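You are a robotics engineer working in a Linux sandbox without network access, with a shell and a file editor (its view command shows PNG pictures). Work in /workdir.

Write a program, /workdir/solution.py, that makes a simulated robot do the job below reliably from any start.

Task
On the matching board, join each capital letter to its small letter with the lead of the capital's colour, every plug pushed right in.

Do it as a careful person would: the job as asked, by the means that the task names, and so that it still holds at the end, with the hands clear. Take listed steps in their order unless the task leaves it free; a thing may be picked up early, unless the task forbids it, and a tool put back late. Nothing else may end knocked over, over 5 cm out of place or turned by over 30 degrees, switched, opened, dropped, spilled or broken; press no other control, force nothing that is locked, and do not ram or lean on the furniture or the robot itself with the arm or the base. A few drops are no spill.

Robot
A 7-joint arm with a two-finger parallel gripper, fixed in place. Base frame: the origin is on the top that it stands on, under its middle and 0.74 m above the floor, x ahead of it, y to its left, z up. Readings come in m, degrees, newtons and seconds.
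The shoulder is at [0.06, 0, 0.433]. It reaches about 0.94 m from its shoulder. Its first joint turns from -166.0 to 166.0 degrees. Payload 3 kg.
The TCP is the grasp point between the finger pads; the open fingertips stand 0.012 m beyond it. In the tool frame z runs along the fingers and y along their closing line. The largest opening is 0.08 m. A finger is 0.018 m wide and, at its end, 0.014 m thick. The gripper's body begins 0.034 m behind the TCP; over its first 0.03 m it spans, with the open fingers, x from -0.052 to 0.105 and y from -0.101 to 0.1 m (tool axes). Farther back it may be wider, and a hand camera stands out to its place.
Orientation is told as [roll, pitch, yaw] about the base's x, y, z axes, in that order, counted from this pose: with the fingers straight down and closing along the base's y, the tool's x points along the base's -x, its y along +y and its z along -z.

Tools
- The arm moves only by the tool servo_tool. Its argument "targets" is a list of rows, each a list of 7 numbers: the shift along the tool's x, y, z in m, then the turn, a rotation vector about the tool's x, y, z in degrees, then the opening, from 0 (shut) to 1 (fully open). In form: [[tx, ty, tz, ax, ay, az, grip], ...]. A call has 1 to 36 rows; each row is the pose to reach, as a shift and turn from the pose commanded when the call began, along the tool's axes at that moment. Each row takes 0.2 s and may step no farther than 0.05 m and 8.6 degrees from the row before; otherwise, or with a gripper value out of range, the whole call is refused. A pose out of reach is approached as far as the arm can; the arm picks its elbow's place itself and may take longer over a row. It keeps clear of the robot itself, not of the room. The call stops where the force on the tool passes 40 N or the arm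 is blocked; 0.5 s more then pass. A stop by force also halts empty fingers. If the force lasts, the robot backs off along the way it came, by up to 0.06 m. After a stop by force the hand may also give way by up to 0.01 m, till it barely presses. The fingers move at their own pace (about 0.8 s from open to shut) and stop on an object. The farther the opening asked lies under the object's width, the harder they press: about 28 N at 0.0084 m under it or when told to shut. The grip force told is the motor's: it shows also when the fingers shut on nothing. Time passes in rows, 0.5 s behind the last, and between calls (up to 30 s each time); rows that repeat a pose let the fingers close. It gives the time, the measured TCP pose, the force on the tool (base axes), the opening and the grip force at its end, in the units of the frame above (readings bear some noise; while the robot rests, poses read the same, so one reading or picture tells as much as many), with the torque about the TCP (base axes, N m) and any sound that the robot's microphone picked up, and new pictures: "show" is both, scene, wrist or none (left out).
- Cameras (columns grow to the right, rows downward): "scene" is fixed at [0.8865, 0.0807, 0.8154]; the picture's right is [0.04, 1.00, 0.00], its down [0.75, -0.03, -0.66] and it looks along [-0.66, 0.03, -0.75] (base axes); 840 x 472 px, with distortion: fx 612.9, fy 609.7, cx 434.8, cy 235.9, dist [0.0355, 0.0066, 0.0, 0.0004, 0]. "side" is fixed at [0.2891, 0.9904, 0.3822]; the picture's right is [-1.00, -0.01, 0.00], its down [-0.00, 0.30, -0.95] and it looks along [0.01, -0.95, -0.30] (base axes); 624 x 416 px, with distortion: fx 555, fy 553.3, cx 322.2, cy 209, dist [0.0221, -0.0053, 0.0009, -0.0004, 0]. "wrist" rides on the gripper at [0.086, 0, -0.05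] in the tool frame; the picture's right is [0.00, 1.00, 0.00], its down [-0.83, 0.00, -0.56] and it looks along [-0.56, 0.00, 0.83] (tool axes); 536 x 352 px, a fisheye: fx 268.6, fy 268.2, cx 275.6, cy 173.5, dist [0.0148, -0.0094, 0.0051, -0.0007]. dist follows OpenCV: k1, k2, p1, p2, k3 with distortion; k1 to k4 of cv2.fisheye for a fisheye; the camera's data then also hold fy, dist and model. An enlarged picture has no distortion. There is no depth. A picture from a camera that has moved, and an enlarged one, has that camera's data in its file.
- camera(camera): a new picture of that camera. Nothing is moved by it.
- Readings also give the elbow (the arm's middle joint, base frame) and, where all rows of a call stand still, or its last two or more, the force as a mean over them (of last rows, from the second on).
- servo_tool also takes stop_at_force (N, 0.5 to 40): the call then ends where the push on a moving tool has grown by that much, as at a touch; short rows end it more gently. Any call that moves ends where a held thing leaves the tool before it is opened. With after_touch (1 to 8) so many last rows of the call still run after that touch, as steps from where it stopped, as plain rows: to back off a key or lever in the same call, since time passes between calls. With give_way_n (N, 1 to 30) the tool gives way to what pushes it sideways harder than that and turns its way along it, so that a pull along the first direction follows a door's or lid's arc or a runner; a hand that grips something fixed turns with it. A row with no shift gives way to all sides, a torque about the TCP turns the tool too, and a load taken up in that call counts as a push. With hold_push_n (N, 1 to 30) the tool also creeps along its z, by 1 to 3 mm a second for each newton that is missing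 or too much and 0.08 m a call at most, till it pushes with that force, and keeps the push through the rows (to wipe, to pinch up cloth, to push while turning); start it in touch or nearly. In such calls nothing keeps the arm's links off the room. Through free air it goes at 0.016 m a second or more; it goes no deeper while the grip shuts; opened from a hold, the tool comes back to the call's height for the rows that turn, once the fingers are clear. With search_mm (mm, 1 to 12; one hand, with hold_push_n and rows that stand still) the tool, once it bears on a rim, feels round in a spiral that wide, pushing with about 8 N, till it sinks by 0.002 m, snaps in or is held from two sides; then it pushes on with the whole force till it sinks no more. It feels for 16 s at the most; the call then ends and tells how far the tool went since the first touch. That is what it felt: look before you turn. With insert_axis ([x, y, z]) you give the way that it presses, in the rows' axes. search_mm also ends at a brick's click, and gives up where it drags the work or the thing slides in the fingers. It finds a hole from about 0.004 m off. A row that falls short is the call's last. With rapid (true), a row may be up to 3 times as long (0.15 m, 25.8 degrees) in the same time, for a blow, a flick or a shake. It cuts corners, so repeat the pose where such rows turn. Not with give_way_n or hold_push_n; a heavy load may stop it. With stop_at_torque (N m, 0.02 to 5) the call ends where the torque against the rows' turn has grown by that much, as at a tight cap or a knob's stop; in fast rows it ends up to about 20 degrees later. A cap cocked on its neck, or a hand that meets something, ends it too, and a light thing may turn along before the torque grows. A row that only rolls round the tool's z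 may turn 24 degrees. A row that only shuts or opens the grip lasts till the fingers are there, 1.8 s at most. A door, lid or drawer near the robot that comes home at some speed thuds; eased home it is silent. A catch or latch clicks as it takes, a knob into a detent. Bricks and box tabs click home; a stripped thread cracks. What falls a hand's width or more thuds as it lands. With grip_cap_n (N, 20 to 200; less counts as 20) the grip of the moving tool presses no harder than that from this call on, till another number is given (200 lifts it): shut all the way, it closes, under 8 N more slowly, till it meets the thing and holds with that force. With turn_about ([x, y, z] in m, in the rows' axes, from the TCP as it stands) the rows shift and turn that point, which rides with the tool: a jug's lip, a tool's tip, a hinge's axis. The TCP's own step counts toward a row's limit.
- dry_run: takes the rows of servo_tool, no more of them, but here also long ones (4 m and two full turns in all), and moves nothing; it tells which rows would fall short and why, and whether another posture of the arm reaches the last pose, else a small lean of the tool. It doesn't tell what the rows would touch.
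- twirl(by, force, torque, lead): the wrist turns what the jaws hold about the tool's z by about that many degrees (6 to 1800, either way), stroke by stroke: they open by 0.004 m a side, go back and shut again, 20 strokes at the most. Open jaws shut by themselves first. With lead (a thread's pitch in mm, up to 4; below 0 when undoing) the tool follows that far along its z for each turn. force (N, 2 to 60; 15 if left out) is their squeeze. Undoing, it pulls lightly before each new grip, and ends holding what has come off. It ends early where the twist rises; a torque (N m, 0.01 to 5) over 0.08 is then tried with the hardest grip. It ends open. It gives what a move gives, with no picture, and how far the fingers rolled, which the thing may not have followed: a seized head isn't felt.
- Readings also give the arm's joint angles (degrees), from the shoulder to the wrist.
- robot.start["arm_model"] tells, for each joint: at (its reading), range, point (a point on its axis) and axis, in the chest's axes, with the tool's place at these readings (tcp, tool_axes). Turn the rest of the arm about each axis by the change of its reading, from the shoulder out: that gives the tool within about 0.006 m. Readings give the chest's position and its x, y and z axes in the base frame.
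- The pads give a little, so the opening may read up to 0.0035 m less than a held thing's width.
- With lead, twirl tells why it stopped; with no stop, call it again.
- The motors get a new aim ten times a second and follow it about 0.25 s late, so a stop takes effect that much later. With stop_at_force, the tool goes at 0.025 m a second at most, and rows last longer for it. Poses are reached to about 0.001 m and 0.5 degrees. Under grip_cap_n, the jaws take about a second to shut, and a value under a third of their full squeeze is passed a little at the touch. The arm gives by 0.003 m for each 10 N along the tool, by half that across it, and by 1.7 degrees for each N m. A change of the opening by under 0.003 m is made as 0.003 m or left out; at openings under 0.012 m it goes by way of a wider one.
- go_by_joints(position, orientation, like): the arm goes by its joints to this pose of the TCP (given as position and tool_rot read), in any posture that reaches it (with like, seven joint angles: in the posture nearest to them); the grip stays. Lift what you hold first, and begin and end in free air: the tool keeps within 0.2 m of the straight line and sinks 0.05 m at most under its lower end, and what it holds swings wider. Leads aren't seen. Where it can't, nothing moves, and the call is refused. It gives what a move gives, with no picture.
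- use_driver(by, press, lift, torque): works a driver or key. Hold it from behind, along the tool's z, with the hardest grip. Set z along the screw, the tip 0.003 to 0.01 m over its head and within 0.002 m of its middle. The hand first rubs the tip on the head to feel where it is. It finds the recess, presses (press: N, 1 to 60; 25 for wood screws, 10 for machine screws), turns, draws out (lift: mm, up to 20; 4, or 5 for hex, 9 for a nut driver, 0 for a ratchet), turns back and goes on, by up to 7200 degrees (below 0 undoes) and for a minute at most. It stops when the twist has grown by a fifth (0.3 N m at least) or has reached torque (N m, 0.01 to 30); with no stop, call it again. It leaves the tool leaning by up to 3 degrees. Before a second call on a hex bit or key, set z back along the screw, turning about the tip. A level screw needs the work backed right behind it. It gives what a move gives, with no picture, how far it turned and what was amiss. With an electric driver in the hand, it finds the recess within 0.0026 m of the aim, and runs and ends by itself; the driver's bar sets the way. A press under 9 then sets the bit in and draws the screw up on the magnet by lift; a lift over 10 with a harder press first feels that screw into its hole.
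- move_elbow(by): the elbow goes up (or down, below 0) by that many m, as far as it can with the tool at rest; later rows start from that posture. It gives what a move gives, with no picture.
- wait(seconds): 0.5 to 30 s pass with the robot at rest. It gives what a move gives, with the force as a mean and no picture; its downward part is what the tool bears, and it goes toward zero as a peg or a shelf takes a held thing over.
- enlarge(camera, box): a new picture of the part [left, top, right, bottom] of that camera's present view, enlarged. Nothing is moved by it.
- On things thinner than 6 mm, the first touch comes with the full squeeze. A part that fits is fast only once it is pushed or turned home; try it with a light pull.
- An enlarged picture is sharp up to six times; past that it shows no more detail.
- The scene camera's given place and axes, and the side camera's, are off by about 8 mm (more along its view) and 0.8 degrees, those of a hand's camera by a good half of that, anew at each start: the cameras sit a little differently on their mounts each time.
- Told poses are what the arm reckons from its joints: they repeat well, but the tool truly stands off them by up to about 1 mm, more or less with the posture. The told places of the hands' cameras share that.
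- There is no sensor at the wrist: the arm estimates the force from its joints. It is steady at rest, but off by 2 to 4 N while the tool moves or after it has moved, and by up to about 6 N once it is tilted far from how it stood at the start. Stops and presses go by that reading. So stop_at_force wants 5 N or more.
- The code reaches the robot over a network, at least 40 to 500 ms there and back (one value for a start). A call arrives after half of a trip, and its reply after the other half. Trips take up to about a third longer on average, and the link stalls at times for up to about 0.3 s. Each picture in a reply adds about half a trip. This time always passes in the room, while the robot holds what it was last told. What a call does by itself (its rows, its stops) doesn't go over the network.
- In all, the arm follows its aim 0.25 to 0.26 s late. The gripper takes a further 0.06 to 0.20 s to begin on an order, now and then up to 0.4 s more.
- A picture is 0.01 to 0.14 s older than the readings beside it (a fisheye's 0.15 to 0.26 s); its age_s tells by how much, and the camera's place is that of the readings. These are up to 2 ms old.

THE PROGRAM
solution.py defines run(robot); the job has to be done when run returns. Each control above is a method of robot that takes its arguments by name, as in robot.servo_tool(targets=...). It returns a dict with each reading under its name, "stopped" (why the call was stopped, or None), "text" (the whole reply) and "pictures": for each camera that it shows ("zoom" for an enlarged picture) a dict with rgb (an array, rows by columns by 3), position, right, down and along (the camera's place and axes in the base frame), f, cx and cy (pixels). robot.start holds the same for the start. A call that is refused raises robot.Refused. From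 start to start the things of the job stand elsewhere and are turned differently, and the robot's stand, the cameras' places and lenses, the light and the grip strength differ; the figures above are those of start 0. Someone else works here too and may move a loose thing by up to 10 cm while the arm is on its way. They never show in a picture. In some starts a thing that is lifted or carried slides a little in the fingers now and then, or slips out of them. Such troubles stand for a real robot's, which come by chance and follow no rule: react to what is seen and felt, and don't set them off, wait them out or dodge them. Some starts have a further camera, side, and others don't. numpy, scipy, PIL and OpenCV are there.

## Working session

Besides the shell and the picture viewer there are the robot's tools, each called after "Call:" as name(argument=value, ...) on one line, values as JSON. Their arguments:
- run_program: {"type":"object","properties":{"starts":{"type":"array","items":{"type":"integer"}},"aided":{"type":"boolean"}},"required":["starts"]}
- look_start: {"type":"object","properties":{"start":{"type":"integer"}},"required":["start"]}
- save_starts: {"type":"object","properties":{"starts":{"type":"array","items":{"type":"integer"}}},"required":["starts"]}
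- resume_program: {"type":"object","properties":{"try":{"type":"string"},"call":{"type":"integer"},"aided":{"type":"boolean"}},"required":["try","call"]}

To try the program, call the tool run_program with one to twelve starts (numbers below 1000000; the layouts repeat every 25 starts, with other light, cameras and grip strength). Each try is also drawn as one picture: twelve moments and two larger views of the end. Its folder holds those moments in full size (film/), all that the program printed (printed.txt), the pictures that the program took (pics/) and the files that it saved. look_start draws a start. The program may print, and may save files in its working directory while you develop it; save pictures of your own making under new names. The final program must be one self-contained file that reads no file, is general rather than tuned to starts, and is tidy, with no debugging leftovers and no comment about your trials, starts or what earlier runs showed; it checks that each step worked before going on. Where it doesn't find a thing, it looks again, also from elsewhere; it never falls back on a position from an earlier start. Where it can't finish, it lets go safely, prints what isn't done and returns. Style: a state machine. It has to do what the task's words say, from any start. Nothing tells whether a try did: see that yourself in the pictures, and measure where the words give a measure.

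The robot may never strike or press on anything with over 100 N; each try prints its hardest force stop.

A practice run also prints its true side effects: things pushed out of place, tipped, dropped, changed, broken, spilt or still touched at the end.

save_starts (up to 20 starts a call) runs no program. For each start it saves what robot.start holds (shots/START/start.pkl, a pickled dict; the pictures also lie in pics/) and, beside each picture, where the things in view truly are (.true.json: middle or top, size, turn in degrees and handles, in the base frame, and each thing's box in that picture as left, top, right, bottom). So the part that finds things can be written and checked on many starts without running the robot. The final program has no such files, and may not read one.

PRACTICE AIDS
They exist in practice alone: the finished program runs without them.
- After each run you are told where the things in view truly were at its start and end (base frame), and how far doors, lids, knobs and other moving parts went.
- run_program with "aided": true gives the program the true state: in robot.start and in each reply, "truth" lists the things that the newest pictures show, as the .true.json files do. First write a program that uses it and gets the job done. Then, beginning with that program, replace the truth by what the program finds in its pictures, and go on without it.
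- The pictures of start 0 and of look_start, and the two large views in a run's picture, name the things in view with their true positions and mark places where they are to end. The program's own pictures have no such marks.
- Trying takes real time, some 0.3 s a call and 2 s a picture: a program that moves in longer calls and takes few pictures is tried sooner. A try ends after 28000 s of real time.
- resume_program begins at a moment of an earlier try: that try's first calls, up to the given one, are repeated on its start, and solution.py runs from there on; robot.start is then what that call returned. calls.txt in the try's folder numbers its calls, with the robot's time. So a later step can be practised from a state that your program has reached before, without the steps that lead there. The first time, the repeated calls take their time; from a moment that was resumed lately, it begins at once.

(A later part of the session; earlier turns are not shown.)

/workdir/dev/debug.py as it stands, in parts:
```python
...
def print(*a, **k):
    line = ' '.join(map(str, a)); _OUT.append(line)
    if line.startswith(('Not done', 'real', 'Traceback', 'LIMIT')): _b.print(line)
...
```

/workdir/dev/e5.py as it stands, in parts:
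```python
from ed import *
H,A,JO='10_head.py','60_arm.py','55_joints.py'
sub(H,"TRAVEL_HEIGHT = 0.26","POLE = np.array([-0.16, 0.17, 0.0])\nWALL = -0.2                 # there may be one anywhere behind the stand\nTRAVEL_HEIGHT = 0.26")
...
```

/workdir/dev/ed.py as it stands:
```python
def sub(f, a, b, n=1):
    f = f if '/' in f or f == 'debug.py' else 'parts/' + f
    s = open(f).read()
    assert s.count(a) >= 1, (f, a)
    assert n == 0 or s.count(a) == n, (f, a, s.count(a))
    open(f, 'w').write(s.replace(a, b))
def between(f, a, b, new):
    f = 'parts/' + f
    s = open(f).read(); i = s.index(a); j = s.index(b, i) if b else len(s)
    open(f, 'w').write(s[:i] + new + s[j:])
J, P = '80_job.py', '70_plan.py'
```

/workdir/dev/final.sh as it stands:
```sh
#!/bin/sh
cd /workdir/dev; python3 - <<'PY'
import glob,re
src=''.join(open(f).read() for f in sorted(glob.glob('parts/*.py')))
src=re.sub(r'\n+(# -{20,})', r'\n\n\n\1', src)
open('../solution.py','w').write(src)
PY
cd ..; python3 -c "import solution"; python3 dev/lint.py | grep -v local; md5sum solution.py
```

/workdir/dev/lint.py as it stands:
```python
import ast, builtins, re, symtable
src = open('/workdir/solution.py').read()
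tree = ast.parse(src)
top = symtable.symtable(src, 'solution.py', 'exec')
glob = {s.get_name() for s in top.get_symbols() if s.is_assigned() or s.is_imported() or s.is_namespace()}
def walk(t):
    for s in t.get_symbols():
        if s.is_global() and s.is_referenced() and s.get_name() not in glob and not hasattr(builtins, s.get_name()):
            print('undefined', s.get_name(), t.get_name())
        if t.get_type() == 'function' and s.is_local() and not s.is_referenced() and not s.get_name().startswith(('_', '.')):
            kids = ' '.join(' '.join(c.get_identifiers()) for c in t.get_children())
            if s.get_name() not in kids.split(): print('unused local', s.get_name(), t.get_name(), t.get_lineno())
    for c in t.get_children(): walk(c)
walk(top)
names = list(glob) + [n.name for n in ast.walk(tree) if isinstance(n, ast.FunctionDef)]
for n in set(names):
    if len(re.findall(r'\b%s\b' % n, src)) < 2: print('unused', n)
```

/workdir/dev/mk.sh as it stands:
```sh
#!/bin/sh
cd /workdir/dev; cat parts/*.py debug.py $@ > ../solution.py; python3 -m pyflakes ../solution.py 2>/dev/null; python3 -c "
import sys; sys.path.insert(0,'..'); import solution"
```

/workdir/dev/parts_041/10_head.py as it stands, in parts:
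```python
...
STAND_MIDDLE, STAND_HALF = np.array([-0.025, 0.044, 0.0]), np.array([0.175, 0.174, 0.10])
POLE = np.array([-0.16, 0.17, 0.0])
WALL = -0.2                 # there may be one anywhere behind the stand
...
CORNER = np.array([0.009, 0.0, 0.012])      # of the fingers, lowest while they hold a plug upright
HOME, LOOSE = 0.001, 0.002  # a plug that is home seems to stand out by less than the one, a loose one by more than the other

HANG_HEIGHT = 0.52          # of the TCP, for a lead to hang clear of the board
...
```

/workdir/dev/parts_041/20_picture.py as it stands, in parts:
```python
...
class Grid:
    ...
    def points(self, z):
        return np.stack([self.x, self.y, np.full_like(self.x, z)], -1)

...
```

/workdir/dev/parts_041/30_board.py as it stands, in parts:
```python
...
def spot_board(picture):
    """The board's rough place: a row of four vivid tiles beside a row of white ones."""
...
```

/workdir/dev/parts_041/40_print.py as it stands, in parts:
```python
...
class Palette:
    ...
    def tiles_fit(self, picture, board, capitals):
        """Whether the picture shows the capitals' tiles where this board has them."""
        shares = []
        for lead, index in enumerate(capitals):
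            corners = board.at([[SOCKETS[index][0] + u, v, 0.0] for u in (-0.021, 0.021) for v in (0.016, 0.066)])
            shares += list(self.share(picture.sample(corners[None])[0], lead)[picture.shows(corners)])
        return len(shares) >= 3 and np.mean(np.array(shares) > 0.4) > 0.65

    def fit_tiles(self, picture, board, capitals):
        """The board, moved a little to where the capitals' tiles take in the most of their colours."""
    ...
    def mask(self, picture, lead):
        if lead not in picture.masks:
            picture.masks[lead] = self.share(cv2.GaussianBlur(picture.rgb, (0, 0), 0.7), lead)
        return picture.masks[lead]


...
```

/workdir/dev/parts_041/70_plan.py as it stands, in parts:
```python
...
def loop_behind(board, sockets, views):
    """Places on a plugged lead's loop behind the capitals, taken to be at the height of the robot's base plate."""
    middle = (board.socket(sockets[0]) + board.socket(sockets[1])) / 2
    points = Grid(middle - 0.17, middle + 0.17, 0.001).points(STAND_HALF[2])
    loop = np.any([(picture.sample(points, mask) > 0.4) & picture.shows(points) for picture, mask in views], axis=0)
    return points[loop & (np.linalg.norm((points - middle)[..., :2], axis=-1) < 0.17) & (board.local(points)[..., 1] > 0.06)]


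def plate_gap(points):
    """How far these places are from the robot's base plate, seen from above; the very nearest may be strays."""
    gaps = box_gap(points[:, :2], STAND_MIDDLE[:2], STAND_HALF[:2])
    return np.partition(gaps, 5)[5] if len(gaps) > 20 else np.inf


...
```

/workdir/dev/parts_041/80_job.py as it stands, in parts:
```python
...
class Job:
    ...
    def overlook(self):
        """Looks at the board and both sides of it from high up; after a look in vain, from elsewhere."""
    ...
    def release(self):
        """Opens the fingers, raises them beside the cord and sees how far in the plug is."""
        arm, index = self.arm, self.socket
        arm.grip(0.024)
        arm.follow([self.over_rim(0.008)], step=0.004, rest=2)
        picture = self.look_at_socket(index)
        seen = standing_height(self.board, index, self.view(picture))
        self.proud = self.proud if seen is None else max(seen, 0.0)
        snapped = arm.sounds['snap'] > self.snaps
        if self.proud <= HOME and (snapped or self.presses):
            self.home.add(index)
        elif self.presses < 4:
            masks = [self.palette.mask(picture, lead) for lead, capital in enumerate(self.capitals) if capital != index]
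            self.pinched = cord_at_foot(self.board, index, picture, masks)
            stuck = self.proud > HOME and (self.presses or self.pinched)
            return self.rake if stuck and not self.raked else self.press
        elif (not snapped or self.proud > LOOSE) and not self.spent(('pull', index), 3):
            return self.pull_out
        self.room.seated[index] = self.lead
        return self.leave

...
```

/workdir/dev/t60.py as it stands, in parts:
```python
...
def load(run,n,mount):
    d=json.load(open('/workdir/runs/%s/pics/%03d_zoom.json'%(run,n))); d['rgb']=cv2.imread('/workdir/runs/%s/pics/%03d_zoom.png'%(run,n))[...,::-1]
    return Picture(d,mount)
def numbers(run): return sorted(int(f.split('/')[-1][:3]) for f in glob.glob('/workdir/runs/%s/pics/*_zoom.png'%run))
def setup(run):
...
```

```bash
cd /workdir/dev; cat > e_thr.py <<'EOF'
from ed import *
sub('10_head.py', '''HOME, LOOSE = 0.001, 0.002  # a plug that is home seems to stand out by less than the one, a loose one by more than the other
''', '''FLUSH = 0.0004              # a plug that seems to stand out by more than this is pressed once more
HOME, LOOSE = 0.001, 0.002  # after that, one that is home stands out by less than the one, a loose one by more than the other
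''')
sub('10_head.py', '''POLE = np.array''', '''PLATE_EDGE = 0.085          # the height of the middle of the base plate's edge
POLE = np.array''')
sub(J, "if self.proud <= HOME and (snapped or self.presses):", "if self.proud <= HOME if self.presses else snapped and self.proud <= FLUSH:")
sub(P, '''taken to be at the height of the robot's base plate."""''', '''taken to be level with the edge of the robot's base plate."""''')
sub(P, "0.001).points(STAND_HALF[2])", "0.001).points(PLATE_EDGE)")
EOF
python3 e_thr.py; cat > t61.py <<'EOF'
from t60 import *
import t60
from multiprocessing import Pool
def one(run):
    mount,board,pal,caps,smalls=setup(run)
    N=numbers(run); info={n:json.load(open('/workdir/runs/%s/pics/%03d_zoom.json'%(run,n))) for n in N}
    hi=[n for n in N if info[n]['position'][2]>0.42 and info[n]['along'][2]<-0.9]
    ov=[load(run,n,mount) for n in hi[-2:]]
    b=board if pal.tiles_fit(ov[0],board,caps) else spot_board(ov[0]); b=pal.fit_tiles(ov[0],b,caps)
    out=[]
    for z in (0.10,0.085,0.07):
        t60.PLATE_EDGE=z
        loops=np.concatenate([loop_behind(b,so,[(p,pal.mask(p,lead)) for p in ov]) for lead,so in enumerate(zip(caps,smalls))])
        out.append('%.1f'%(1000*plate_gap(loops)))
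    return run,hi[-2:],np.round(b.place[:2],3),out
runs=sorted(r.split('/')[-1] for r in glob.glob('/workdir/runs/04[01]_*'))
with Pool(4) as p:
    for r in p.imap(one,runs): print(*r)
EOF
OMP_NUM_THREADS=1 python3 t61.py; grep -n "tidy\|inspect" ../runs/042_start223/trace.txt; grep STOP ../runs/042_start223/trace.txt | grep -v dF | head
```

```text
040_start200 [590, 591] [0.331 0.162] ['59.5', '54.5', '49.5']
040_start201 [587, 588] [0.291 0.194] ['22.6', '16.6', '10.6']
040_start202 [818, 819] [0.295 0.148] ['18.2', '12.2', '6.2']
040_start203 [710, 711] [0.292 0.226] ['19.6', '16.1', '13.4']
040_start204 [646, 647] [0.3   0.221] ['46.0', '41.0', '37.0']
040_start205 [933, 934] [0.285 0.218] ['30.4', '25.4', '19.4']
040_start206 [625, 626] [ 0.312 -0.203] ['27.0', '21.0', '15.1']
040_start207 [859, 860] [0.281 0.259] ['23.4', '18.9', '14.5']
040_start208 [737, 738] [ 0.311 -0.159] ['28.6', '23.1', '17.8']
040_start209 [550, 551] [ 0.286 -0.25 ] ['45.8', '41.8', '37.8']
040_start210 [704, 705] [ 0.291 -0.213] ['14.6', '9.6', '4.7']
040_start211 [718, 719] [0.277 0.223] ['22.0', '18.2', '13.2']
041_start212 [704, 705] [0.291 0.209] ['55.0', '56.1', '57.7']
041_start213 [702, 703] [0.299 0.222] ['24.5', '19.5', '13.5']
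041_start214 [680, 681] [0.297 0.219] ['35.0', '31.3', '28.2']
041_start215 [897, 898] [0.288 0.221] ['27.4', '22.4', '16.4']
041_start216 [702, 703] [0.247 0.269] ['20.6', '17.9', '12.9']
041_start217 [841, 842] [0.287 0.209] ['36.8', '31.8', '26.8']
041_start218 [652, 653] [0.303 0.271] ['35.3', '29.3', '23.3']
041_start219 [735, 736] [ 0.303 -0.161] ['36.5', '31.5', '25.5']
041_start220 [576, 577] [0.256 0.267] ['11.2', '11.2', '12.2']
041_start221 [652, 653] [ 0.284 -0.157] ['31.0', '26.0', '21.0']
041_start222 [630, 631] [ 0.298 -0.185] ['22.3', '17.3', '11.3']
041_start223 [774, 775] [0.251 0.261] ['10.3', '4.3', '-2.7']
189:#564 t1036 inspect 
200:#581 t1053 tidy 
204:#601 t1094 tidy 
     #496 STOP 11: the force on the tool passed its limit at 42 N (the heard snap [0.2623, 0.1604, 0.0831] F [-0.5, 1.6, -1.3]
```

```bash
cd /workdir/dev; cat > y1.py <<'EOF'
FROM = ('042_start223', 564, 'inspect')
def PREP(j):
    j.overlook()
    j.lead, j.socket = j.room.seated.pop(5), 5
    j.home.discard(5); j.snaps = -1
    return j.revisit
LIMIT = 2000
EOF
./mk.sh resume.py y1.py
```

```text
(no output)
```

Call:
resume_program(try="041_start223", call=714, aided=true)

```text
start 223: the program ran to its end; ended at 1445 s after 85 calls; force stops 1, the hardest at 42 N; side effects: none; picture: runs/043_start223/film.png
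truly, at the start (base frame, m): pink lead middle [0.243, -0.039, 0.004]; pink plug middle [0.24, -0.153, 0.006], turned -8.0 degrees; pink plug middle [0.2, -0.148, 0.008], turned -15.0 degrees; yellow lead middle [0.268, -0.054, 0.005]; yellow plug middle [0.323, -0.157, 0.006], turned 17.0 degrees; yellow plug middle [0.284, -0.169, 0.006], turned 16.0 degrees; green lead middle [0.419, 0.003, 0.004]; green plug middle [0.439, -0.112, 0.006], turned -1.0 degrees; green plug middle [0.398, -0.111, 0.007], turned -4.0 degrees; blue lead middle [0.348, 0.531, 0.004]; blue plug middle [0.237, 0.496, 0.006], turned -84.0 degrees; blue plug middle [0.233, 0.537, 0.007], turned -87.0 degrees; matching board middle [0.25, 0.263, 0.02], turned 82.0 degrees
truly, at the end (base frame, m): pink lead middle [0.277, 0.203, 0.071]; pink plug middle [0.239, 0.165, 0.052], turned 142.0 degrees; pink plug middle [0.29, 0.229, 0.052], turned -83.0 degrees; yellow lead middle [0.269, 0.314, 0.087]; yellow plug middle [0.242, 0.231, 0.052], turned -166.0 degrees; yellow plug middle [0.296, 0.361, 0.052], turned 145.0 degrees; green lead middle [0.208, 0.208, 0.08]; green plug middle [0.288, 0.163, 0.052], turned -123.0 degrees; green plug middle [0.245, 0.296, 0.052], turned 137.0 degrees; blue lead middle [0.254, 0.378, 0.074]; blue plug middle [0.293, 0.295, 0.052], turned -117.0 degrees; blue plug middle [0.247, 0.362, 0.052], turned 130.0 degrees; matching board middle [0.265, 0.263, 0.02], turned 88.0 degrees
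real 306 t1445 home [0, 1, 2, 3, 4, 5, 6, 7] seek1:2
```

```bash
cd /workdir/dev; cat ../runs/043_start223/trace.txt | cut -c1-200; ./final.sh; cp ../solution.py final_b.py; diff final_a.py final_b.py
```

```text
#566 t1299 revisit 
#571 t1315 release 
     stands 0.75 a [0.271, 0.226, 0.054]
     pinched -1
#574 t1317 press 
     #579 STOP 10: the force on the tool passed its limit at 42 N (the [0.2725, 0.2257, 0.0832] F [0.3, -0.4, 0.9]
#579 t1324 release 
     stands -0.5 a [0.271, 0.226, 0.052]
#582 t1327 leave 
#590 t1342 inspect 
     stands -0.5 D [0.243, 0.364, 0.052]
     stands 0.0 C [0.234, 0.298, 0.052]
     stands None A [0.214, 0.168, 0.052]
     stands 5.25 B [0.224, 0.233, 0.052]
     stands -0.5 b [0.291, 0.357, 0.052]
     stands -0.25 c [0.262, 0.161, 0.052]
     stands 0.0 d [0.281, 0.291, 0.052]
     stands 0.25 a [0.271, 0.226, 0.052]
     stands 0.0 A [0.214, 0.168, 0.052]
     stands None B [0.224, 0.233, 0.052]
#607 t1358 tidy 
     pull (4, array([0.0284, 0.003 , 0.    ])) gap 5 -> 29 board [0.2536 0.2607] 81
#620 t1384 leave 
#628 t1399 tidy 
     pull (4, array([0.0239, 0.0002, 0.    ])) gap 4 -> 26 board [0.2548 0.2632] 83
#640 t1428 leave 
#648 t1442 tidy 
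#648 t1442 finish 
#649 t1445 report 
real 306 t1445 home [0, 1, 2, 3, 4, 5, 6, 7] seek1:2
bb9a9134e0a98c82654b6af5ad7784dd  solution.py
26a27
> PLATE_EDGE = 0.085          # the height of the middle of the base plate's edge
63c64,65
< HOME, LOOSE = 0.001, 0.002  # a plug that is home seems to stand out by less than the one, a loose one by more than the other
---
> FLUSH = 0.0004              # a plug that seems to stand out by more than this is pressed once more
> HOME, LOOSE = 0.001, 0.002  # after that, one that is home stands out by less than the one, a loose one by more than the other
1416c1418
<     """Places on a plugged lead's loop behind the capitals, taken to be at the height of the robot's base plate."""
---
>     """Places on a plugged lead's loop behind the capitals, taken to be level with the edge of the robot's base plate."""
1418c1420
<     points = Grid(middle - 0.17, middle + 0.17, 0.001).points(STAND_HALF[2])
---
>     points = Grid(middle - 0.17, middle + 0.17, 0.001).points(PLATE_EDGE)
2009c2011
<         if self.proud <= HOME and (snapped or self.presses):
---
>         if self.proud <= HOME if self.presses else snapped and self.proud <= FLUSH:
```

```bash
cd /workdir/dev; python3 - <<'EOF'
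from ed import *
sub(J, "if self.proud <= HOME if self.presses else snapped and self.proud <= FLUSH:", "if self.proud <= (HOME if self.presses else FLUSH) and (snapped or self.presses):")
EOF
./final.sh; cp ../solution.py final_b.py; grep -c -i -E "truth|pickle|debug|imwrite|open\(" ../solution.py; tail -22 ../solution.py
```

```text
c6006a3100f38ba57e018064617c4de0  solution.py
0
            arm.follow([arm.pose.shifted(0.012 * UP)], step=0.004)
        seated[self.socket] = self.lead
        return self.leave

    def finish(self):
        """Takes the open hand clear."""
        self.arm.opening = WIDEST
        self.arm.follow([lifted(self.arm.pose, TRAVEL_HEIGHT + 0.1)])
        return self.report

    def report(self):
        """Tells what isn't done."""
        if not self.smalls:
            print('Not done: the matching board was not found.')
        for lead, sockets in enumerate(zip(self.capitals, self.smalls)):
            for letter, index in zip((LETTERS[lead], LETTERS[lead].lower()), sockets):
                if index not in self.home:
                    print(f'Not done: no plug is pushed home at {letter}.')


def run(robot):
    Job(robot).run()
```

Call:
run_program(starts=[238,239,240,241,242,243,244,245,246,247,248,249])

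```text
start 238: the program ran to its end; ended at 1294 s after 646 calls; force stops 1, the hardest at 40 N; side effects: none; picture: runs/044_start238/film.png
truly, at the start (base frame, m): pink lead middle [0.189, -0.1, 0.003]; pink plug middle [0.251, -0.199, 0.006], turned 20.0 degrees; pink plug middle [0.212, -0.213, 0.007], turned 17.0 degrees; yellow lead middle [0.21, 0.046, 0.004]; yellow plug middle [0.238, -0.066, 0.006], turned 1.0 degrees; yellow plug middle [0.181, -0.07, 0.006], turned -10.0 degrees; green lead middle [0.331, -0.085, 0.004]; green plug middle [0.4, -0.179, 0.006], turned 25.0 degrees; green plug middle [0.362, -0.196, 0.007], turned 22.0 degrees; blue lead middle [0.462, 0.411, 0.004]; blue plug middle [0.345, 0.417, 0.006], turned -105.0 degrees; blue plug middle [0.356, 0.457, 0.007], turned -107.0 degrees
truly, at the end (base frame, m): pink lead middle [0.264, 0.162, 0.09]; pink plug middle [0.316, 0.122, 0.052], turned 132.0 degrees; pink plug middle [0.333, 0.202, 0.052], turned 127.0 degrees; yellow lead middle [0.231, 0.248, 0.099]; yellow plug middle [0.289, 0.183, 0.052], turned 131.0 degrees; yellow plug middle [0.279, 0.323, 0.052], turned 147.0 degrees; green lead middle [0.285, 0.232, 0.118]; green plug middle [0.262, 0.243, 0.052], turned 158.0 degrees; green plug middle [0.36, 0.142, 0.052], turned -3.0 degrees; blue lead middle [0.248, 0.34, 0.093]; blue plug middle [0.306, 0.263, 0.052], turned -90.0 degrees; blue plug middle [0.235, 0.303, 0.052], turned 153.0 degrees; matching board middle [0.296, 0.222, 0.02], turned 114.0 degrees

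start 239: the program ran to its end; ended at 1279 s after 563 calls; force stops 1, the hardest at 40 N; side effects: none; picture: runs/044_start239/film.png
truly, at the start (base frame, m): pink lead middle [0.229, -0.041, 0.004]; pink plug middle [0.215, -0.157, 0.006], turned -18.0 degrees; pink plug middle [0.176, -0.143, 0.007], turned -21.0 degrees; yellow lead middle [0.329, -0.102, 0.004]; yellow plug middle [0.305, -0.216, 0.006], turned -24.0 degrees; yellow plug middle [0.267, -0.199, 0.007], turned -26.0 degrees; green lead middle [0.447, -0.075, 0.004]; green plug middle [0.436, -0.191, 0.006], turned -17.0 degrees; green plug middle [0.397, -0.179, 0.007], turned -19.0 degrees; blue lead middle [0.396, 0.421, 0.004]; blue plug middle [0.28, 0.412, 0.006], turned -97.0 degrees; blue plug middle [0.285, 0.453, 0.007], turned -100.0 degrees
truly, at the end (base frame, m): pink lead middle [0.287, 0.133, 0.071]; pink plug middle [0.309, 0.193, 0.052], turned -108.0 degrees; pink plug middle [0.287, 0.114, 0.052], turned 152.0 degrees; yellow lead middle [0.21, 0.244, 0.096]; yellow plug middle [0.264, 0.176, 0.052], turned 153.0 degrees; yellow plug middle [0.261, 0.316, 0.052], turned 179.0 degrees; green lead middle [0.247, 0.207, 0.127]; green plug middle [0.24, 0.237, 0.052], turned 153.0 degrees; green plug middle [0.332, 0.132, 0.052], turned -5.0 degrees; blue lead middle [0.231, 0.335, 0.096]; blue plug middle [0.285, 0.255, 0.052], turned -92.0 degrees; blue plug middle [0.216, 0.299, 0.052], turned 145.0 degrees; matching board middle [0.272, 0.215, 0.02], turned 111.0 degrees

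start 240: the program ran to its end; ended at 1172 s after 629 calls; force stops 0; side effects: none; picture: runs/044_start240/film.png
truly, at the start (base frame, m): pink lead middle [0.179, -0.097, 0.004]; pink plug middle [0.247, -0.192, 0.006], turned 24.0 degrees; pink plug middle [0.209, -0.208, 0.007], turned 21.0 degrees; yellow lead middle [0.309, -0.051, 0.004]; yellow plug middle [0.327, -0.166, 0.006], turned -3.0 degrees; yellow plug middle [0.285, -0.163, 0.007], turned -6.0 degrees; green lead middle [0.501, -0.072, -0.001]; green plug middle [0.457, -0.178, 0.006], turned -34.0 degrees; green plug middle [0.423, -0.157, 0.006], turned -34.0 degrees; blue lead middle [0.328, 0.496, 0.004]; blue plug middle [0.244, 0.415, 0.006], turned -57.0 degrees; blue plug middle [0.222, 0.45, 0.007], turned -60.0 degrees; matching board middle [0.269, 0.217, 0.02], turned 90.0 degrees
truly, at the end (base frame, m): pink lead middle [0.267, 0.123, 0.08]; pink plug middle [0.25, 0.118, 0.052], turned 140.0 degrees; pink plug middle [0.304, 0.18, 0.052], turned -81.0 degrees; yellow lead middle [0.242, 0.269, 0.088]; yellow plug middle [0.256, 0.184, 0.052], turned 119.0 degrees; yellow plug middle [0.316, 0.311, 0.052], turned 150.0 degrees; green lead middle [0.224, 0.206, 0.075]; green plug middle [0.262, 0.25, 0.052], turned 155.0 degrees; green plug middle [0.298, 0.114, 0.052], turned 4.0 degrees; blue lead middle [0.292, 0.339, 0.081]; blue plug middle [0.31, 0.246, 0.052], turned -123.0 degrees; blue plug middle [0.268, 0.316, 0.052], turned 121.0 degrees; matching board middle [0.281, 0.215, 0.02], turned 85.0 degrees

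start 241: the program ran to its end; ended at 1243 s after 644 calls; force stops 0; side effects: none; picture: runs/044_start241/film.png
truly, at the start (base frame, m): pink lead middle [0.226, 0.05, 0.004]; pink plug middle [0.222, -0.066, 0.006], turned -12.0 degrees; pink plug middle [0.183, -0.058, 0.006], turned -15.0 degrees; yellow lead middle [0.258, -0.025, 0.004]; yellow plug middle [0.32, -0.123, 0.006], turned 22.0 degrees; yellow plug middle [0.283, -0.138, 0.006], turned 22.0 degrees; green lead middle [0.392, -0.03, 0.004]; green plug middle [0.405, -0.145, 0.006], turned -5.0 degrees; green plug middle [0.364, -0.142, 0.007], turned -8.0 degrees; blue lead middle [0.312, 0.577, 0.004]; blue plug middle [0.227, 0.498, 0.006], turned -58.0 degrees; blue plug middle [0.206, 0.533, 0.007], turned -61.0 degrees; matching board middle [0.237, 0.25, 0.021], turned 105.0 degrees
truly, at the end (base frame, m): pink lead middle [0.272, 0.197, 0.076]; pink plug middle [0.27, 0.224, 0.052], turned -32.0 degrees; pink plug middle [0.241, 0.149, 0.052], turned 83.0 degrees; yellow lead middle [0.173, 0.283, 0.102]; yellow plug middle [0.224, 0.212, 0.052], turned 177.0 degrees; yellow plug middle [0.237, 0.352, 0.052], turned 173.0 degrees; green lead middle [0.212, 0.248, 0.125]; green plug middle [0.207, 0.276, 0.052], turned 148.0 degrees; green plug middle [0.287, 0.161, 0.052], turned -1.0 degrees; blue lead middle [0.162, 0.306, 0.113]; blue plug middle [0.191, 0.34, 0.052], turned 146.0 degrees; blue plug middle [0.254, 0.288, 0.052], turned 43.0 degrees; matching board middle [0.237, 0.25, 0.02], turned 105.0 degrees

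start 242: the program ran to its end; ended at 1573 s after 658 calls; force stops 1, the hardest at 42 N; side effects: none; picture: runs/044_start242/film.png
truly, at the start (base frame, m): pink lead middle [0.234, 0.05, 0.004]; pink plug middle [0.228, -0.066, 0.006], turned -4.0 degrees; pink plug middle [0.189, -0.057, 0.006], turned -14.0 degrees; yellow lead middle [0.284, -0.024, 0.005]; yellow plug middle [0.29, -0.14, 0.006], turned -8.0 degrees; yellow plug middle [0.25, -0.136, 0.006], turned 174.0 degrees; green lead middle [0.405, -0.028, 0.004]; green plug middle [0.413, -0.144, 0.006], turned -8.0 degrees; green plug middle [0.372, -0.139, 0.007], turned -10.0 degrees; blue lead middle [0.325, 0.443, 0.004]; blue plug middle [0.209, 0.436, 0.006], turned -98.0 degrees; blue plug middle [0.215, 0.477, 0.007], turned -101.0 degrees; matching board middle [0.282, 0.207, 0.021], turned 114.0 degrees
truly, at the end (base frame, m): pink lead middle [0.255, 0.18, 0.083]; pink plug middle [0.325, 0.18, 0.052], turned 29.0 degrees; pink plug middle [0.3, 0.102, 0.052], turned 67.0 degrees; yellow lead middle [0.223, 0.237, 0.096]; yellow plug middle [0.279, 0.165, 0.052], turned -176.0 degrees; yellow plug middle [0.283, 0.305, 0.052], turned -165.0 degrees; green lead middle [0.283, 0.218, 0.109]; green plug middle [0.258, 0.227, 0.052], turned 148.0 degrees; green plug middle [0.346, 0.117, 0.052], turned -16.0 degrees; blue lead middle [0.253, 0.325, 0.095]; blue plug middle [0.304, 0.243, 0.052], turned -100.0 degrees; blue plug middle [0.237, 0.29, 0.052], turned 148.0 degrees; matching board middle [0.29, 0.203, 0.02], turned 109.0 degrees

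start 243: the program ran to its end; ended at 1364 s after 664 calls; force stops 0; side effects: none; picture: runs/044_start243/film.png
truly, at the start (base frame, m): pink lead middle [0.255, 0.09, 0.005]; pink plug middle [0.306, -0.017, 0.006], turned 71.0 degrees; pink plug middle [0.254, -0.027, 0.006], turned 10.0 degrees; yellow lead middle [0.3, -0.041, 0.004]; yellow plug middle [0.264, -0.151, 0.006], turned -26.0 degrees; yellow plug middle [0.228, -0.133, 0.006], turned -26.0 degrees; green lead middle [0.379, -0.047, 0.004]; green plug middle [0.37, -0.163, 0.006], turned -16.0 degrees; green plug middle [0.33, -0.151, 0.007], turned -19.0 degrees; blue lead middle [0.347, 0.488, 0.004]; blue plug middle [0.232, 0.506, 0.006], turned -110.0 degrees; blue plug middle [0.247, 0.545, 0.007], turned -113.0 degrees; matching board middle [0.303, 0.27, 0.021], turned 64.0 degrees
truly, at the end (base frame, m): pink lead middle [0.245, 0.164, 0.078]; pink plug middle [0.242, 0.189, 0.052], turned 148.0 degrees; pink plug middle [0.314, 0.228, 0.052], turned 171.0 degrees; yellow lead middle [0.321, 0.348, 0.077]; yellow plug middle [0.27, 0.248, 0.052], turned 137.0 degrees; yellow plug middle [0.37, 0.347, 0.052], turned 133.0 degrees; green lead middle [0.237, 0.27, 0.089]; green plug middle [0.298, 0.308, 0.052], turned 84.0 degrees; green plug middle [0.285, 0.168, 0.052], turned 70.0 degrees; blue lead middle [0.288, 0.366, 0.112]; blue plug middle [0.342, 0.287, 0.052], turned -140.0 degrees; blue plug middle [0.327, 0.368, 0.052], turned -124.0 degrees; matching board middle [0.304, 0.269, 0.02], turned 65.0 degrees

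start 244: the program ran to its end; ended at 1634 s after 785 calls; force stops 0; side effects: none; picture: runs/044_start244/film.png
truly, at the start (base frame, m): pink lead middle [0.182, -0.435, 0.004]; pink plug middle [0.243, -0.534, 0.006], turned 20.0 degrees; pink plug middle [0.204, -0.548, 0.007], turned 18.0 degrees; yellow lead middle [0.3, -0.432, 0.004]; yellow plug middle [0.329, -0.545, 0.006], turned 3.0 degrees; yellow plug middle [0.288, -0.547, 0.007], turned 0.0 degrees; green lead middle [0.449, -0.357, 0.004]; green plug middle [0.409, -0.466, 0.006], turned -32.0 degrees; green plug middle [0.374, -0.444, 0.007], turned -34.0 degrees; blue lead middle [0.306, 0.062, 0.004]; blue plug middle [0.196, 0.023, 0.006], turned -82.0 degrees; blue plug middle [0.19, 0.064, 0.007], turned -85.0 degrees; matching board middle [0.268, -0.16, 0.02], turned 86.0 degrees
truly, at the end (base frame, m): pink lead middle [0.228, -0.204, 0.091]; pink plug middle [0.32, -0.216, 0.052], turned -118.0 degrees; pink plug middle [0.252, -0.261, 0.052], turned 173.0 degrees; yellow lead middle [0.274, -0.13, 0.106]; yellow plug middle [0.275, -0.199, 0.052], turned 80.0 degrees; yellow plug middle [0.367, -0.093, 0.052], turned 118.0 degrees; green lead middle [0.236, -0.205, 0.106]; green plug middle [0.297, -0.278, 0.052], turned -82.0 degrees; green plug middle [0.299, -0.137, 0.052], turned 127.0 degrees; blue lead middle [0.263, -0.109, 0.096]; blue plug middle [0.343, -0.154, 0.052], turned -130.0 degrees; blue plug middle [0.322, -0.075, 0.052], turned 111.0 degrees; matching board middle [0.307, -0.176, 0.02], turned 69.0 degrees

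start 245: the program ran to its end; ended at 1201 s after 665 calls; force stops 3, the hardest at 43 N; side effects: none; picture: runs/044_start245/film.png
truly, at the start (base frame, m): pink lead middle [0.235, 0.066, 0.004]; pink plug middle [0.22, -0.049, 0.006], turned -17.0 degrees; pink plug middle [0.182, -0.038, 0.006], turned -20.0 degrees; yellow lead middle [0.308, -0.012, 0.003]; yellow plug middle [0.321, -0.127, 0.006], turned -5.0 degrees; yellow plug middle [0.28, -0.123, 0.007], turned -8.0 degrees; green lead middle [0.374, -0.026, 0.005]; green plug middle [0.397, -0.14, 0.006], turned 0.0 degrees; green plug middle [0.357, -0.14, 0.006], turned -1.0 degrees; blue lead middle [0.31, 0.454, 0.003]; blue plug middle [0.194, 0.458, 0.006], turned -104.0 degrees; blue plug middle [0.204, 0.499, 0.006], turned -107.0 degrees; matching board middle [0.255, 0.267, 0.021], turned 104.0 degrees
truly, at the end (base frame, m): pink lead middle [0.246, 0.156, 0.082]; pink plug middle [0.259, 0.165, 0.052], turned 160.0 degrees; pink plug middle [0.289, 0.241, 0.052], turned -146.0 degrees; yellow lead middle [0.247, 0.273, 0.079]; yellow plug middle [0.243, 0.229, 0.052], turned 156.0 degrees; yellow plug middle [0.256, 0.369, 0.052], turned -47.0 degrees; green lead middle [0.221, 0.241, 0.13]; green plug middle [0.226, 0.293, 0.052], turned 154.0 degrees; green plug middle [0.306, 0.177, 0.052], turned 0.0 degrees; blue lead middle [0.228, 0.389, 0.114]; blue plug middle [0.21, 0.357, 0.052], turned 145.0 degrees; blue plug middle [0.273, 0.305, 0.052], turned 20.0 degrees; matching board middle [0.256, 0.267, 0.02], turned 105.0 degrees

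start 246: the program ran to its end; ended at 940 s after 510 calls; force stops 0; side effects: none; picture: runs/044_start246/film.png
truly, at the start (base frame, m): pink lead middle [0.125, -0.5, 0.004]; pink plug middle [0.202, -0.587, 0.006], turned 30.0 degrees; pink plug middle [0.167, -0.608, 0.007], turned 27.0 degrees; yellow lead middle [0.328, -0.442, 0.004]; yellow plug middle [0.326, -0.558, 0.006], turned -12.0 degrees; yellow plug middle [0.286, -0.549, 0.007], turned -15.0 degrees; green lead middle [0.475, -0.444, 0.004]; green plug middle [0.451, -0.558, 0.006], turned -23.0 degrees; green plug middle [0.413, -0.542, 0.007], turned -26.0 degrees; blue lead middle [0.309, 0.061, 0.004]; blue plug middle [0.196, 0.034, 0.006], turned -88.0 degrees; blue plug middle [0.195, 0.075, 0.007], turned -90.0 degrees; matching board middle [0.283, -0.158, 0.02], turned 77.0 degrees
truly, at the end (base frame, m): pink lead middle [0.236, -0.171, 0.088]; pink plug middle [0.301, -0.196, 0.052], turned -141.0 degrees; pink plug middle [0.239, -0.249, 0.052], turned 121.0 degrees; yellow lead middle [0.25, -0.1, 0.071]; yellow plug middle [0.331, -0.068, 0.052], turned -107.0 degrees; yellow plug middle [0.254, -0.185, 0.052], turned 115.0 degrees; green lead middle [0.224, -0.179, 0.076]; green plug middle [0.286, -0.26, 0.052], turned 178.0 degrees; green plug middle [0.269, -0.121, 0.052], turned 120.0 degrees; blue lead middle [0.232, -0.101, 0.091]; blue plug middle [0.316, -0.132, 0.052], turned -130.0 degrees; blue plug middle [0.284, -0.057, 0.052], turned 120.0 degrees; matching board middle [0.283, -0.158, 0.02], turned 77.0 degrees

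start 247: the program ran to its end; ended at 1113 s after 601 calls; force stops 0; side effects: none; picture: runs/044_start247/film.png
truly, at the start (base frame, m): pink lead middle [0.158, -0.452, 0.004]; pink plug middle [0.247, -0.528, 0.006], turned 34.0 degrees; pink plug middle [0.212, -0.554, 0.006], turned 35.0 degrees; yellow lead middle [0.248, -0.503, 0.004]; yellow plug middle [0.288, -0.611, 0.006], turned 12.0 degrees; yellow plug middle [0.249, -0.62, 0.006], turned 12.0 degrees; green lead middle [0.337, -0.477, 0.004]; green plug middle [0.363, -0.59, 0.006], turned 2.0 degrees; green plug middle [0.322, -0.591, 0.007], turned -1.0 degrees; blue lead middle [0.344, 0.124, 0.004]; blue plug middle [0.243, 0.066, 0.006], turned -71.0 degrees; blue plug middle [0.23, 0.105, 0.007], turned -74.0 degrees; matching board middle [0.298, -0.187, 0.02], turned 76.0 degrees
truly, at the end (base frame, m): pink lead middle [0.26, -0.194, 0.093]; pink plug middle [0.254, -0.278, 0.052], turned 105.0 degrees; pink plug middle [0.316, -0.225, 0.052], turned 83.0 degrees; yellow lead middle [0.269, -0.126, 0.082]; yellow plug middle [0.347, -0.097, 0.052], turned -90.0 degrees; yellow plug middle [0.269, -0.214, 0.052], turned 161.0 degrees; green lead middle [0.233, -0.205, 0.11]; green plug middle [0.285, -0.15, 0.052], turned 122.0 degrees; green plug middle [0.3, -0.29, 0.052], turned -5.0 degrees; blue lead middle [0.365, -0.086, 0.079]; blue plug middle [0.3, -0.086, 0.052], turned 115.0 degrees; blue plug middle [0.332, -0.161, 0.052], turned 97.0 degrees; matching board middle [0.298, -0.187, 0.02], turned 76.0 degrees

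start 248: the program ran to its end; ended at 1350 s after 613 calls; force stops 0; side effects: none; picture: runs/044_start248/film.png
truly, at the start (base frame, m): pink lead middle [0.243, -0.039, 0.004]; pink plug middle [0.24, -0.153, 0.006], turned -8.0 degrees; pink plug middle [0.2, -0.148, 0.008], turned -15.0 degrees; yellow lead middle [0.268, -0.054, 0.005]; yellow plug middle [0.323, -0.157, 0.006], turned 17.0 degrees; yellow plug middle [0.284, -0.169, 0.006], turned 16.0 degrees; green lead middle [0.419, 0.003, 0.004]; green plug middle [0.439, -0.112, 0.006], turned -1.0 degrees; green plug middle [0.398, -0.111, 0.007], turned -4.0 degrees; blue lead middle [0.348, 0.531, 0.004]; blue plug middle [0.237, 0.496, 0.006], turned -84.0 degrees; blue plug middle [0.233, 0.537, 0.007], turned -87.0 degrees; matching board middle [0.25, 0.263, 0.02], turned 82.0 degrees
truly, at the end (base frame, m): pink lead middle [0.245, 0.201, 0.077]; pink plug middle [0.218, 0.177, 0.052], turned 129.0 degrees; pink plug middle [0.278, 0.233, 0.052], turned -93.0 degrees; yellow lead middle [0.215, 0.315, 0.091]; yellow plug middle [0.231, 0.242, 0.052], turned -42.0 degrees; yellow plug middle [0.303, 0.363, 0.052], turned -22.0 degrees; green lead middle [0.195, 0.264, 0.107]; green plug middle [0.243, 0.307, 0.052], turned 117.0 degrees; green plug middle [0.266, 0.168, 0.052], turned 133.0 degrees; blue lead middle [0.274, 0.395, 0.092]; blue plug middle [0.291, 0.298, 0.052], turned -127.0 degrees; blue plug middle [0.256, 0.372, 0.052], turned 129.0 degrees; matching board middle [0.259, 0.27, 0.02], turned 79.0 degrees

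start 249: the program ran to its end; ended at 1175 s after 633 calls; force stops 0; side effects: none; picture: runs/044_start249/film.png
truly, at the start (base frame, m): pink lead middle [0.208, -0.021, 0.004]; pink plug middle [0.24, -0.133, 0.006], turned 4.0 degrees; pink plug middle [0.199, -0.136, 0.007], turned 1.0 degrees; yellow lead middle [0.399, 0.017, 0.003]; yellow plug middle [0.415, -0.097, 0.006], turned -4.0 degrees; yellow plug middle [0.363, -0.097, 0.007], turned -16.0 degrees; green lead middle [0.357, -0.08, 0.005]; green plug middle [0.326, -0.192, 0.006], turned -27.0 degrees; green plug middle [0.291, -0.173, 0.006], turned -29.0 degrees; blue lead middle [0.291, 0.451, 0.004]; blue plug middle [0.174, 0.454, 0.006], turned -103.0 degrees; blue plug middle [0.184, 0.494, 0.007], turned -106.0 degrees; matching board middle [0.266, 0.219, 0.02], turned 105.0 degrees
truly, at the end (base frame, m): pink lead middle [0.282, 0.145, 0.115]; pink plug middle [0.332, 0.209, 0.053], turned -21.0 degrees; pink plug middle [0.318, 0.129, 0.052], turned 155.0 degrees; yellow lead middle [0.246, 0.219, 0.125]; yellow plug middle [0.273, 0.327, 0.052], turned 54.0 degrees; yellow plug middle [0.289, 0.188, 0.052], turned 160.0 degrees; green lead middle [0.271, 0.162, 0.101]; green plug middle [0.362, 0.15, 0.052], turned 178.0 degrees; green plug middle [0.259, 0.247, 0.052], turned 159.0 degrees; blue lead middle [0.237, 0.341, 0.091]; blue plug middle [0.302, 0.268, 0.052], turned -143.0 degrees; blue plug middle [0.23, 0.306, 0.052], turned 154.0 degrees; matching board middle [0.294, 0.227, 0.02], turned 117.0 degrees
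```

```bash
cd /workdir; md5sum solution.py dev/final_b.py runs/044_start249/solution.py; cat runs/044_*/printed.txt; cat > dev/check2.py <<'EOF'
import numpy as np, cv2, glob
D = {
238: ((0.285,0.221,118),(0.296,0.222,114),[(0.316,0.122),(0.333,0.202),(0.289,0.183),(0.279,0.323),(0.262,0.243),(0.36,0.142),(0.306,0.263),(0.235,0.303)]),
239: ((0.266,0.21,114),(0.272,0.215,111),[(0.309,0.193),(0.287,0.114),(0.264,0.176),(0.261,0.316),(0.24,0.237),(0.332,0.132),(0.285,0.255),(0.216,0.299)]),
240: ((0.269,0.217,90),(0.281,0.215,85),[(0.25,0.118),(0.304,0.18),(0.256,0.184),(0.316,0.311),(0.262,0.25),(0.298,0.114),(0.31,0.246),(0.268,0.316)]),
241: ((0.237,0.25,105),(0.237,0.25,105),[(0.27,0.224),(0.241,0.149),(0.224,0.212),(0.237,0.352),(0.207,0.276),(0.287,0.161),(0.191,0.34),(0.254,0.288)]),
242: ((0.282,0.207,114),(0.29,0.203,109),[(0.325,0.18),(0.3,0.102),(0.279,0.165),(0.283,0.305),(0.258,0.227),(0.346,0.117),(0.304,0.243),(0.237,0.29)]),
243: ((0.303,0.27,64),(0.304,0.269,65),[(0.242,0.189),(0.314,0.228),(0.27,0.248),(0.37,0.347),(0.298,0.308),(0.285,0.168),(0.342,0.287),(0.327,0.368)]),
244: ((0.268,-0.16,86),(0.307,-0.176,69),[(0.32,-0.216),(0.252,-0.261),(0.275,-0.199),(0.367,-0.093),(0.297,-0.278),(0.299,-0.137),(0.343,-0.154),(0.322,-0.075)]),
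245: ((0.255,0.267,104),(0.256,0.267,105),[(0.259,0.165),(0.289,0.241),(0.243,0.229),(0.256,0.369),(0.226,0.293),(0.306,0.177),(0.21,0.357),(0.273,0.305)]),
246: ((0.283,-0.158,77),(0.283,-0.158,77),[(0.301,-0.196),(0.239,-0.249),(0.331,-0.068),(0.254,-0.185),(0.286,-0.26),(0.269,-0.121),(0.316,-0.132),(0.284,-0.057)]),
247: ((0.298,-0.187,76),(0.298,-0.187,76),[(0.254,-0.278),(0.316,-0.225),(0.347,-0.097),(0.269,-0.214),(0.285,-0.15),(0.3,-0.29),(0.3,-0.086),(0.332,-0.161)]),
248: ((0.25,0.263,82),(0.259,0.27,79),[(0.218,0.177),(0.278,0.233),(0.231,0.242),(0.303,0.363),(0.243,0.307),(0.266,0.168),(0.291,0.298),(0.256,0.372)]),
249: ((0.266,0.219,105),(0.294,0.227,117),[(0.332,0.209),(0.318,0.129),(0.273,0.327),(0.289,0.188),(0.362,0.15),(0.259,0.247),(0.302,0.268),(0.23,0.306)]),
}
S = np.array([[u, v - 0.002] for v in (0.024, -0.024) for u in np.array([-1.5,-.5,.5,1.5])*0.066])
ims=[]
for k,(a,b,P) in D.items():
    t=np.radians(b[2]); R=np.array([[np.cos(t),-np.sin(t)],[np.sin(t),np.cos(t)]])
    d=np.linalg.norm(((np.array(P)-b[:2])@R)[:,None]-S,axis=-1); n=['ABCDcadb'[i] for i in d.argmin(1)]
    print(k,' '.join(c+':'+''.join(sorted(n[2*i:2*i+2])) for i,c in enumerate(['pink','yellow','green','blue'])),'off %.1f mm'%(1000*d.min(1).max()),'board %.1f cm %d deg'%(100*np.hypot(a[0]-b[0],a[1]-b[1]),b[2]-a[2]))
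    im=cv2.resize(cv2.imread(sorted(glob.glob('runs/044_start%d/film/*'%k))[-1]),(600,338),interpolation=cv2.INTER_AREA)
    cv2.putText(im,str(k),(5,24),0,0.8,(0,255,255),2); ims.append(im)
cv2.imwrite('v/a.jpg',np.vstack([np.hstack(ims[i:i+3]) for i in range(0,12,3)]),[1,90])
EOF
python3 dev/check2.py
```

```text
c6006a3100f38ba57e018064617c4de0  solution.py
c6006a3100f38ba57e018064617c4de0  dev/final_b.py
c6006a3100f38ba57e018064617c4de0  runs/044_start249/solution.py
238 pink:Aa yellow:Bb green:Cc blue:Dd off 0.8 mm board 1.1 cm -4 deg
239 pink:Aa yellow:Bb green:Cc blue:Dd off 1.0 mm board 0.8 cm -3 deg
240 pink:Aa yellow:Bb green:Cc blue:Dd off 0.6 mm board 1.2 cm -5 deg
241 pink:Aa yellow:Bb green:Cc blue:Dd off 1.1 mm board 0.0 cm 0 deg
242 pink:Aa yellow:Bb green:Cc blue:Dd off 1.4 mm board 0.9 cm -5 deg
243 pink:Aa yellow:Bb green:Cc blue:Dd off 1.1 mm board 0.1 cm 1 deg
244 pink:Aa yellow:Bb green:Cc blue:Dd off 1.2 mm board 4.2 cm -17 deg
245 pink:Aa yellow:Bb green:Cc blue:Dd off 1.5 mm board 0.1 cm 1 deg
246 pink:Aa yellow:Bb green:Cc blue:Dd off 0.7 mm board 0.0 cm 0 deg
247 pink:Aa yellow:Bb green:Cc blue:Dd off 1.3 mm board 0.0 cm 0 deg
248 pink:Aa yellow:Bb green:Cc blue:Dd off 0.9 mm board 1.1 cm -3 deg
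249 pink:Aa yellow:Bb green:Cc blue:Dd off 1.4 mm board 2.9 cm 12 deg
```

View /workdir/v/a.jpg

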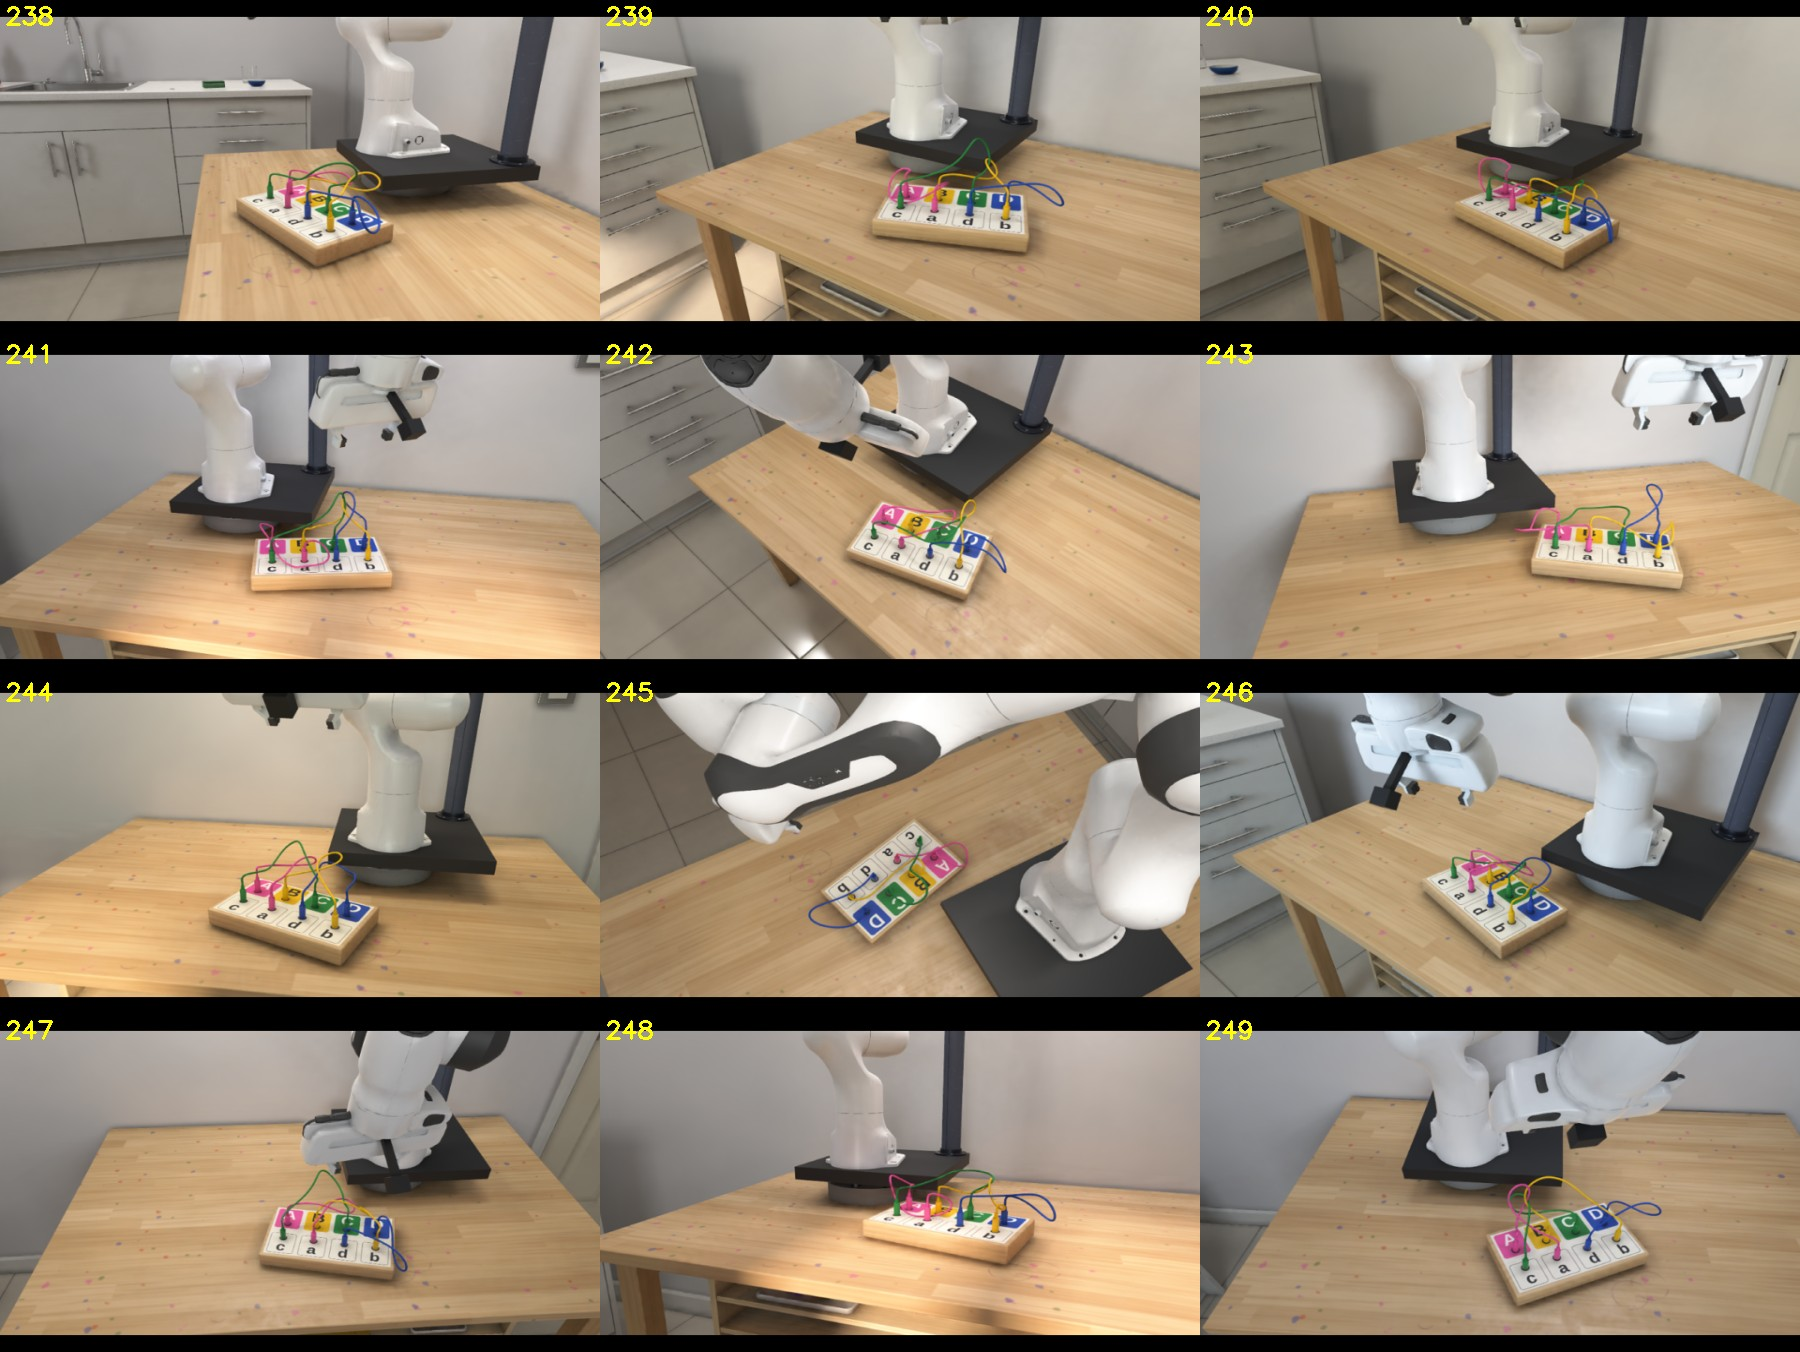

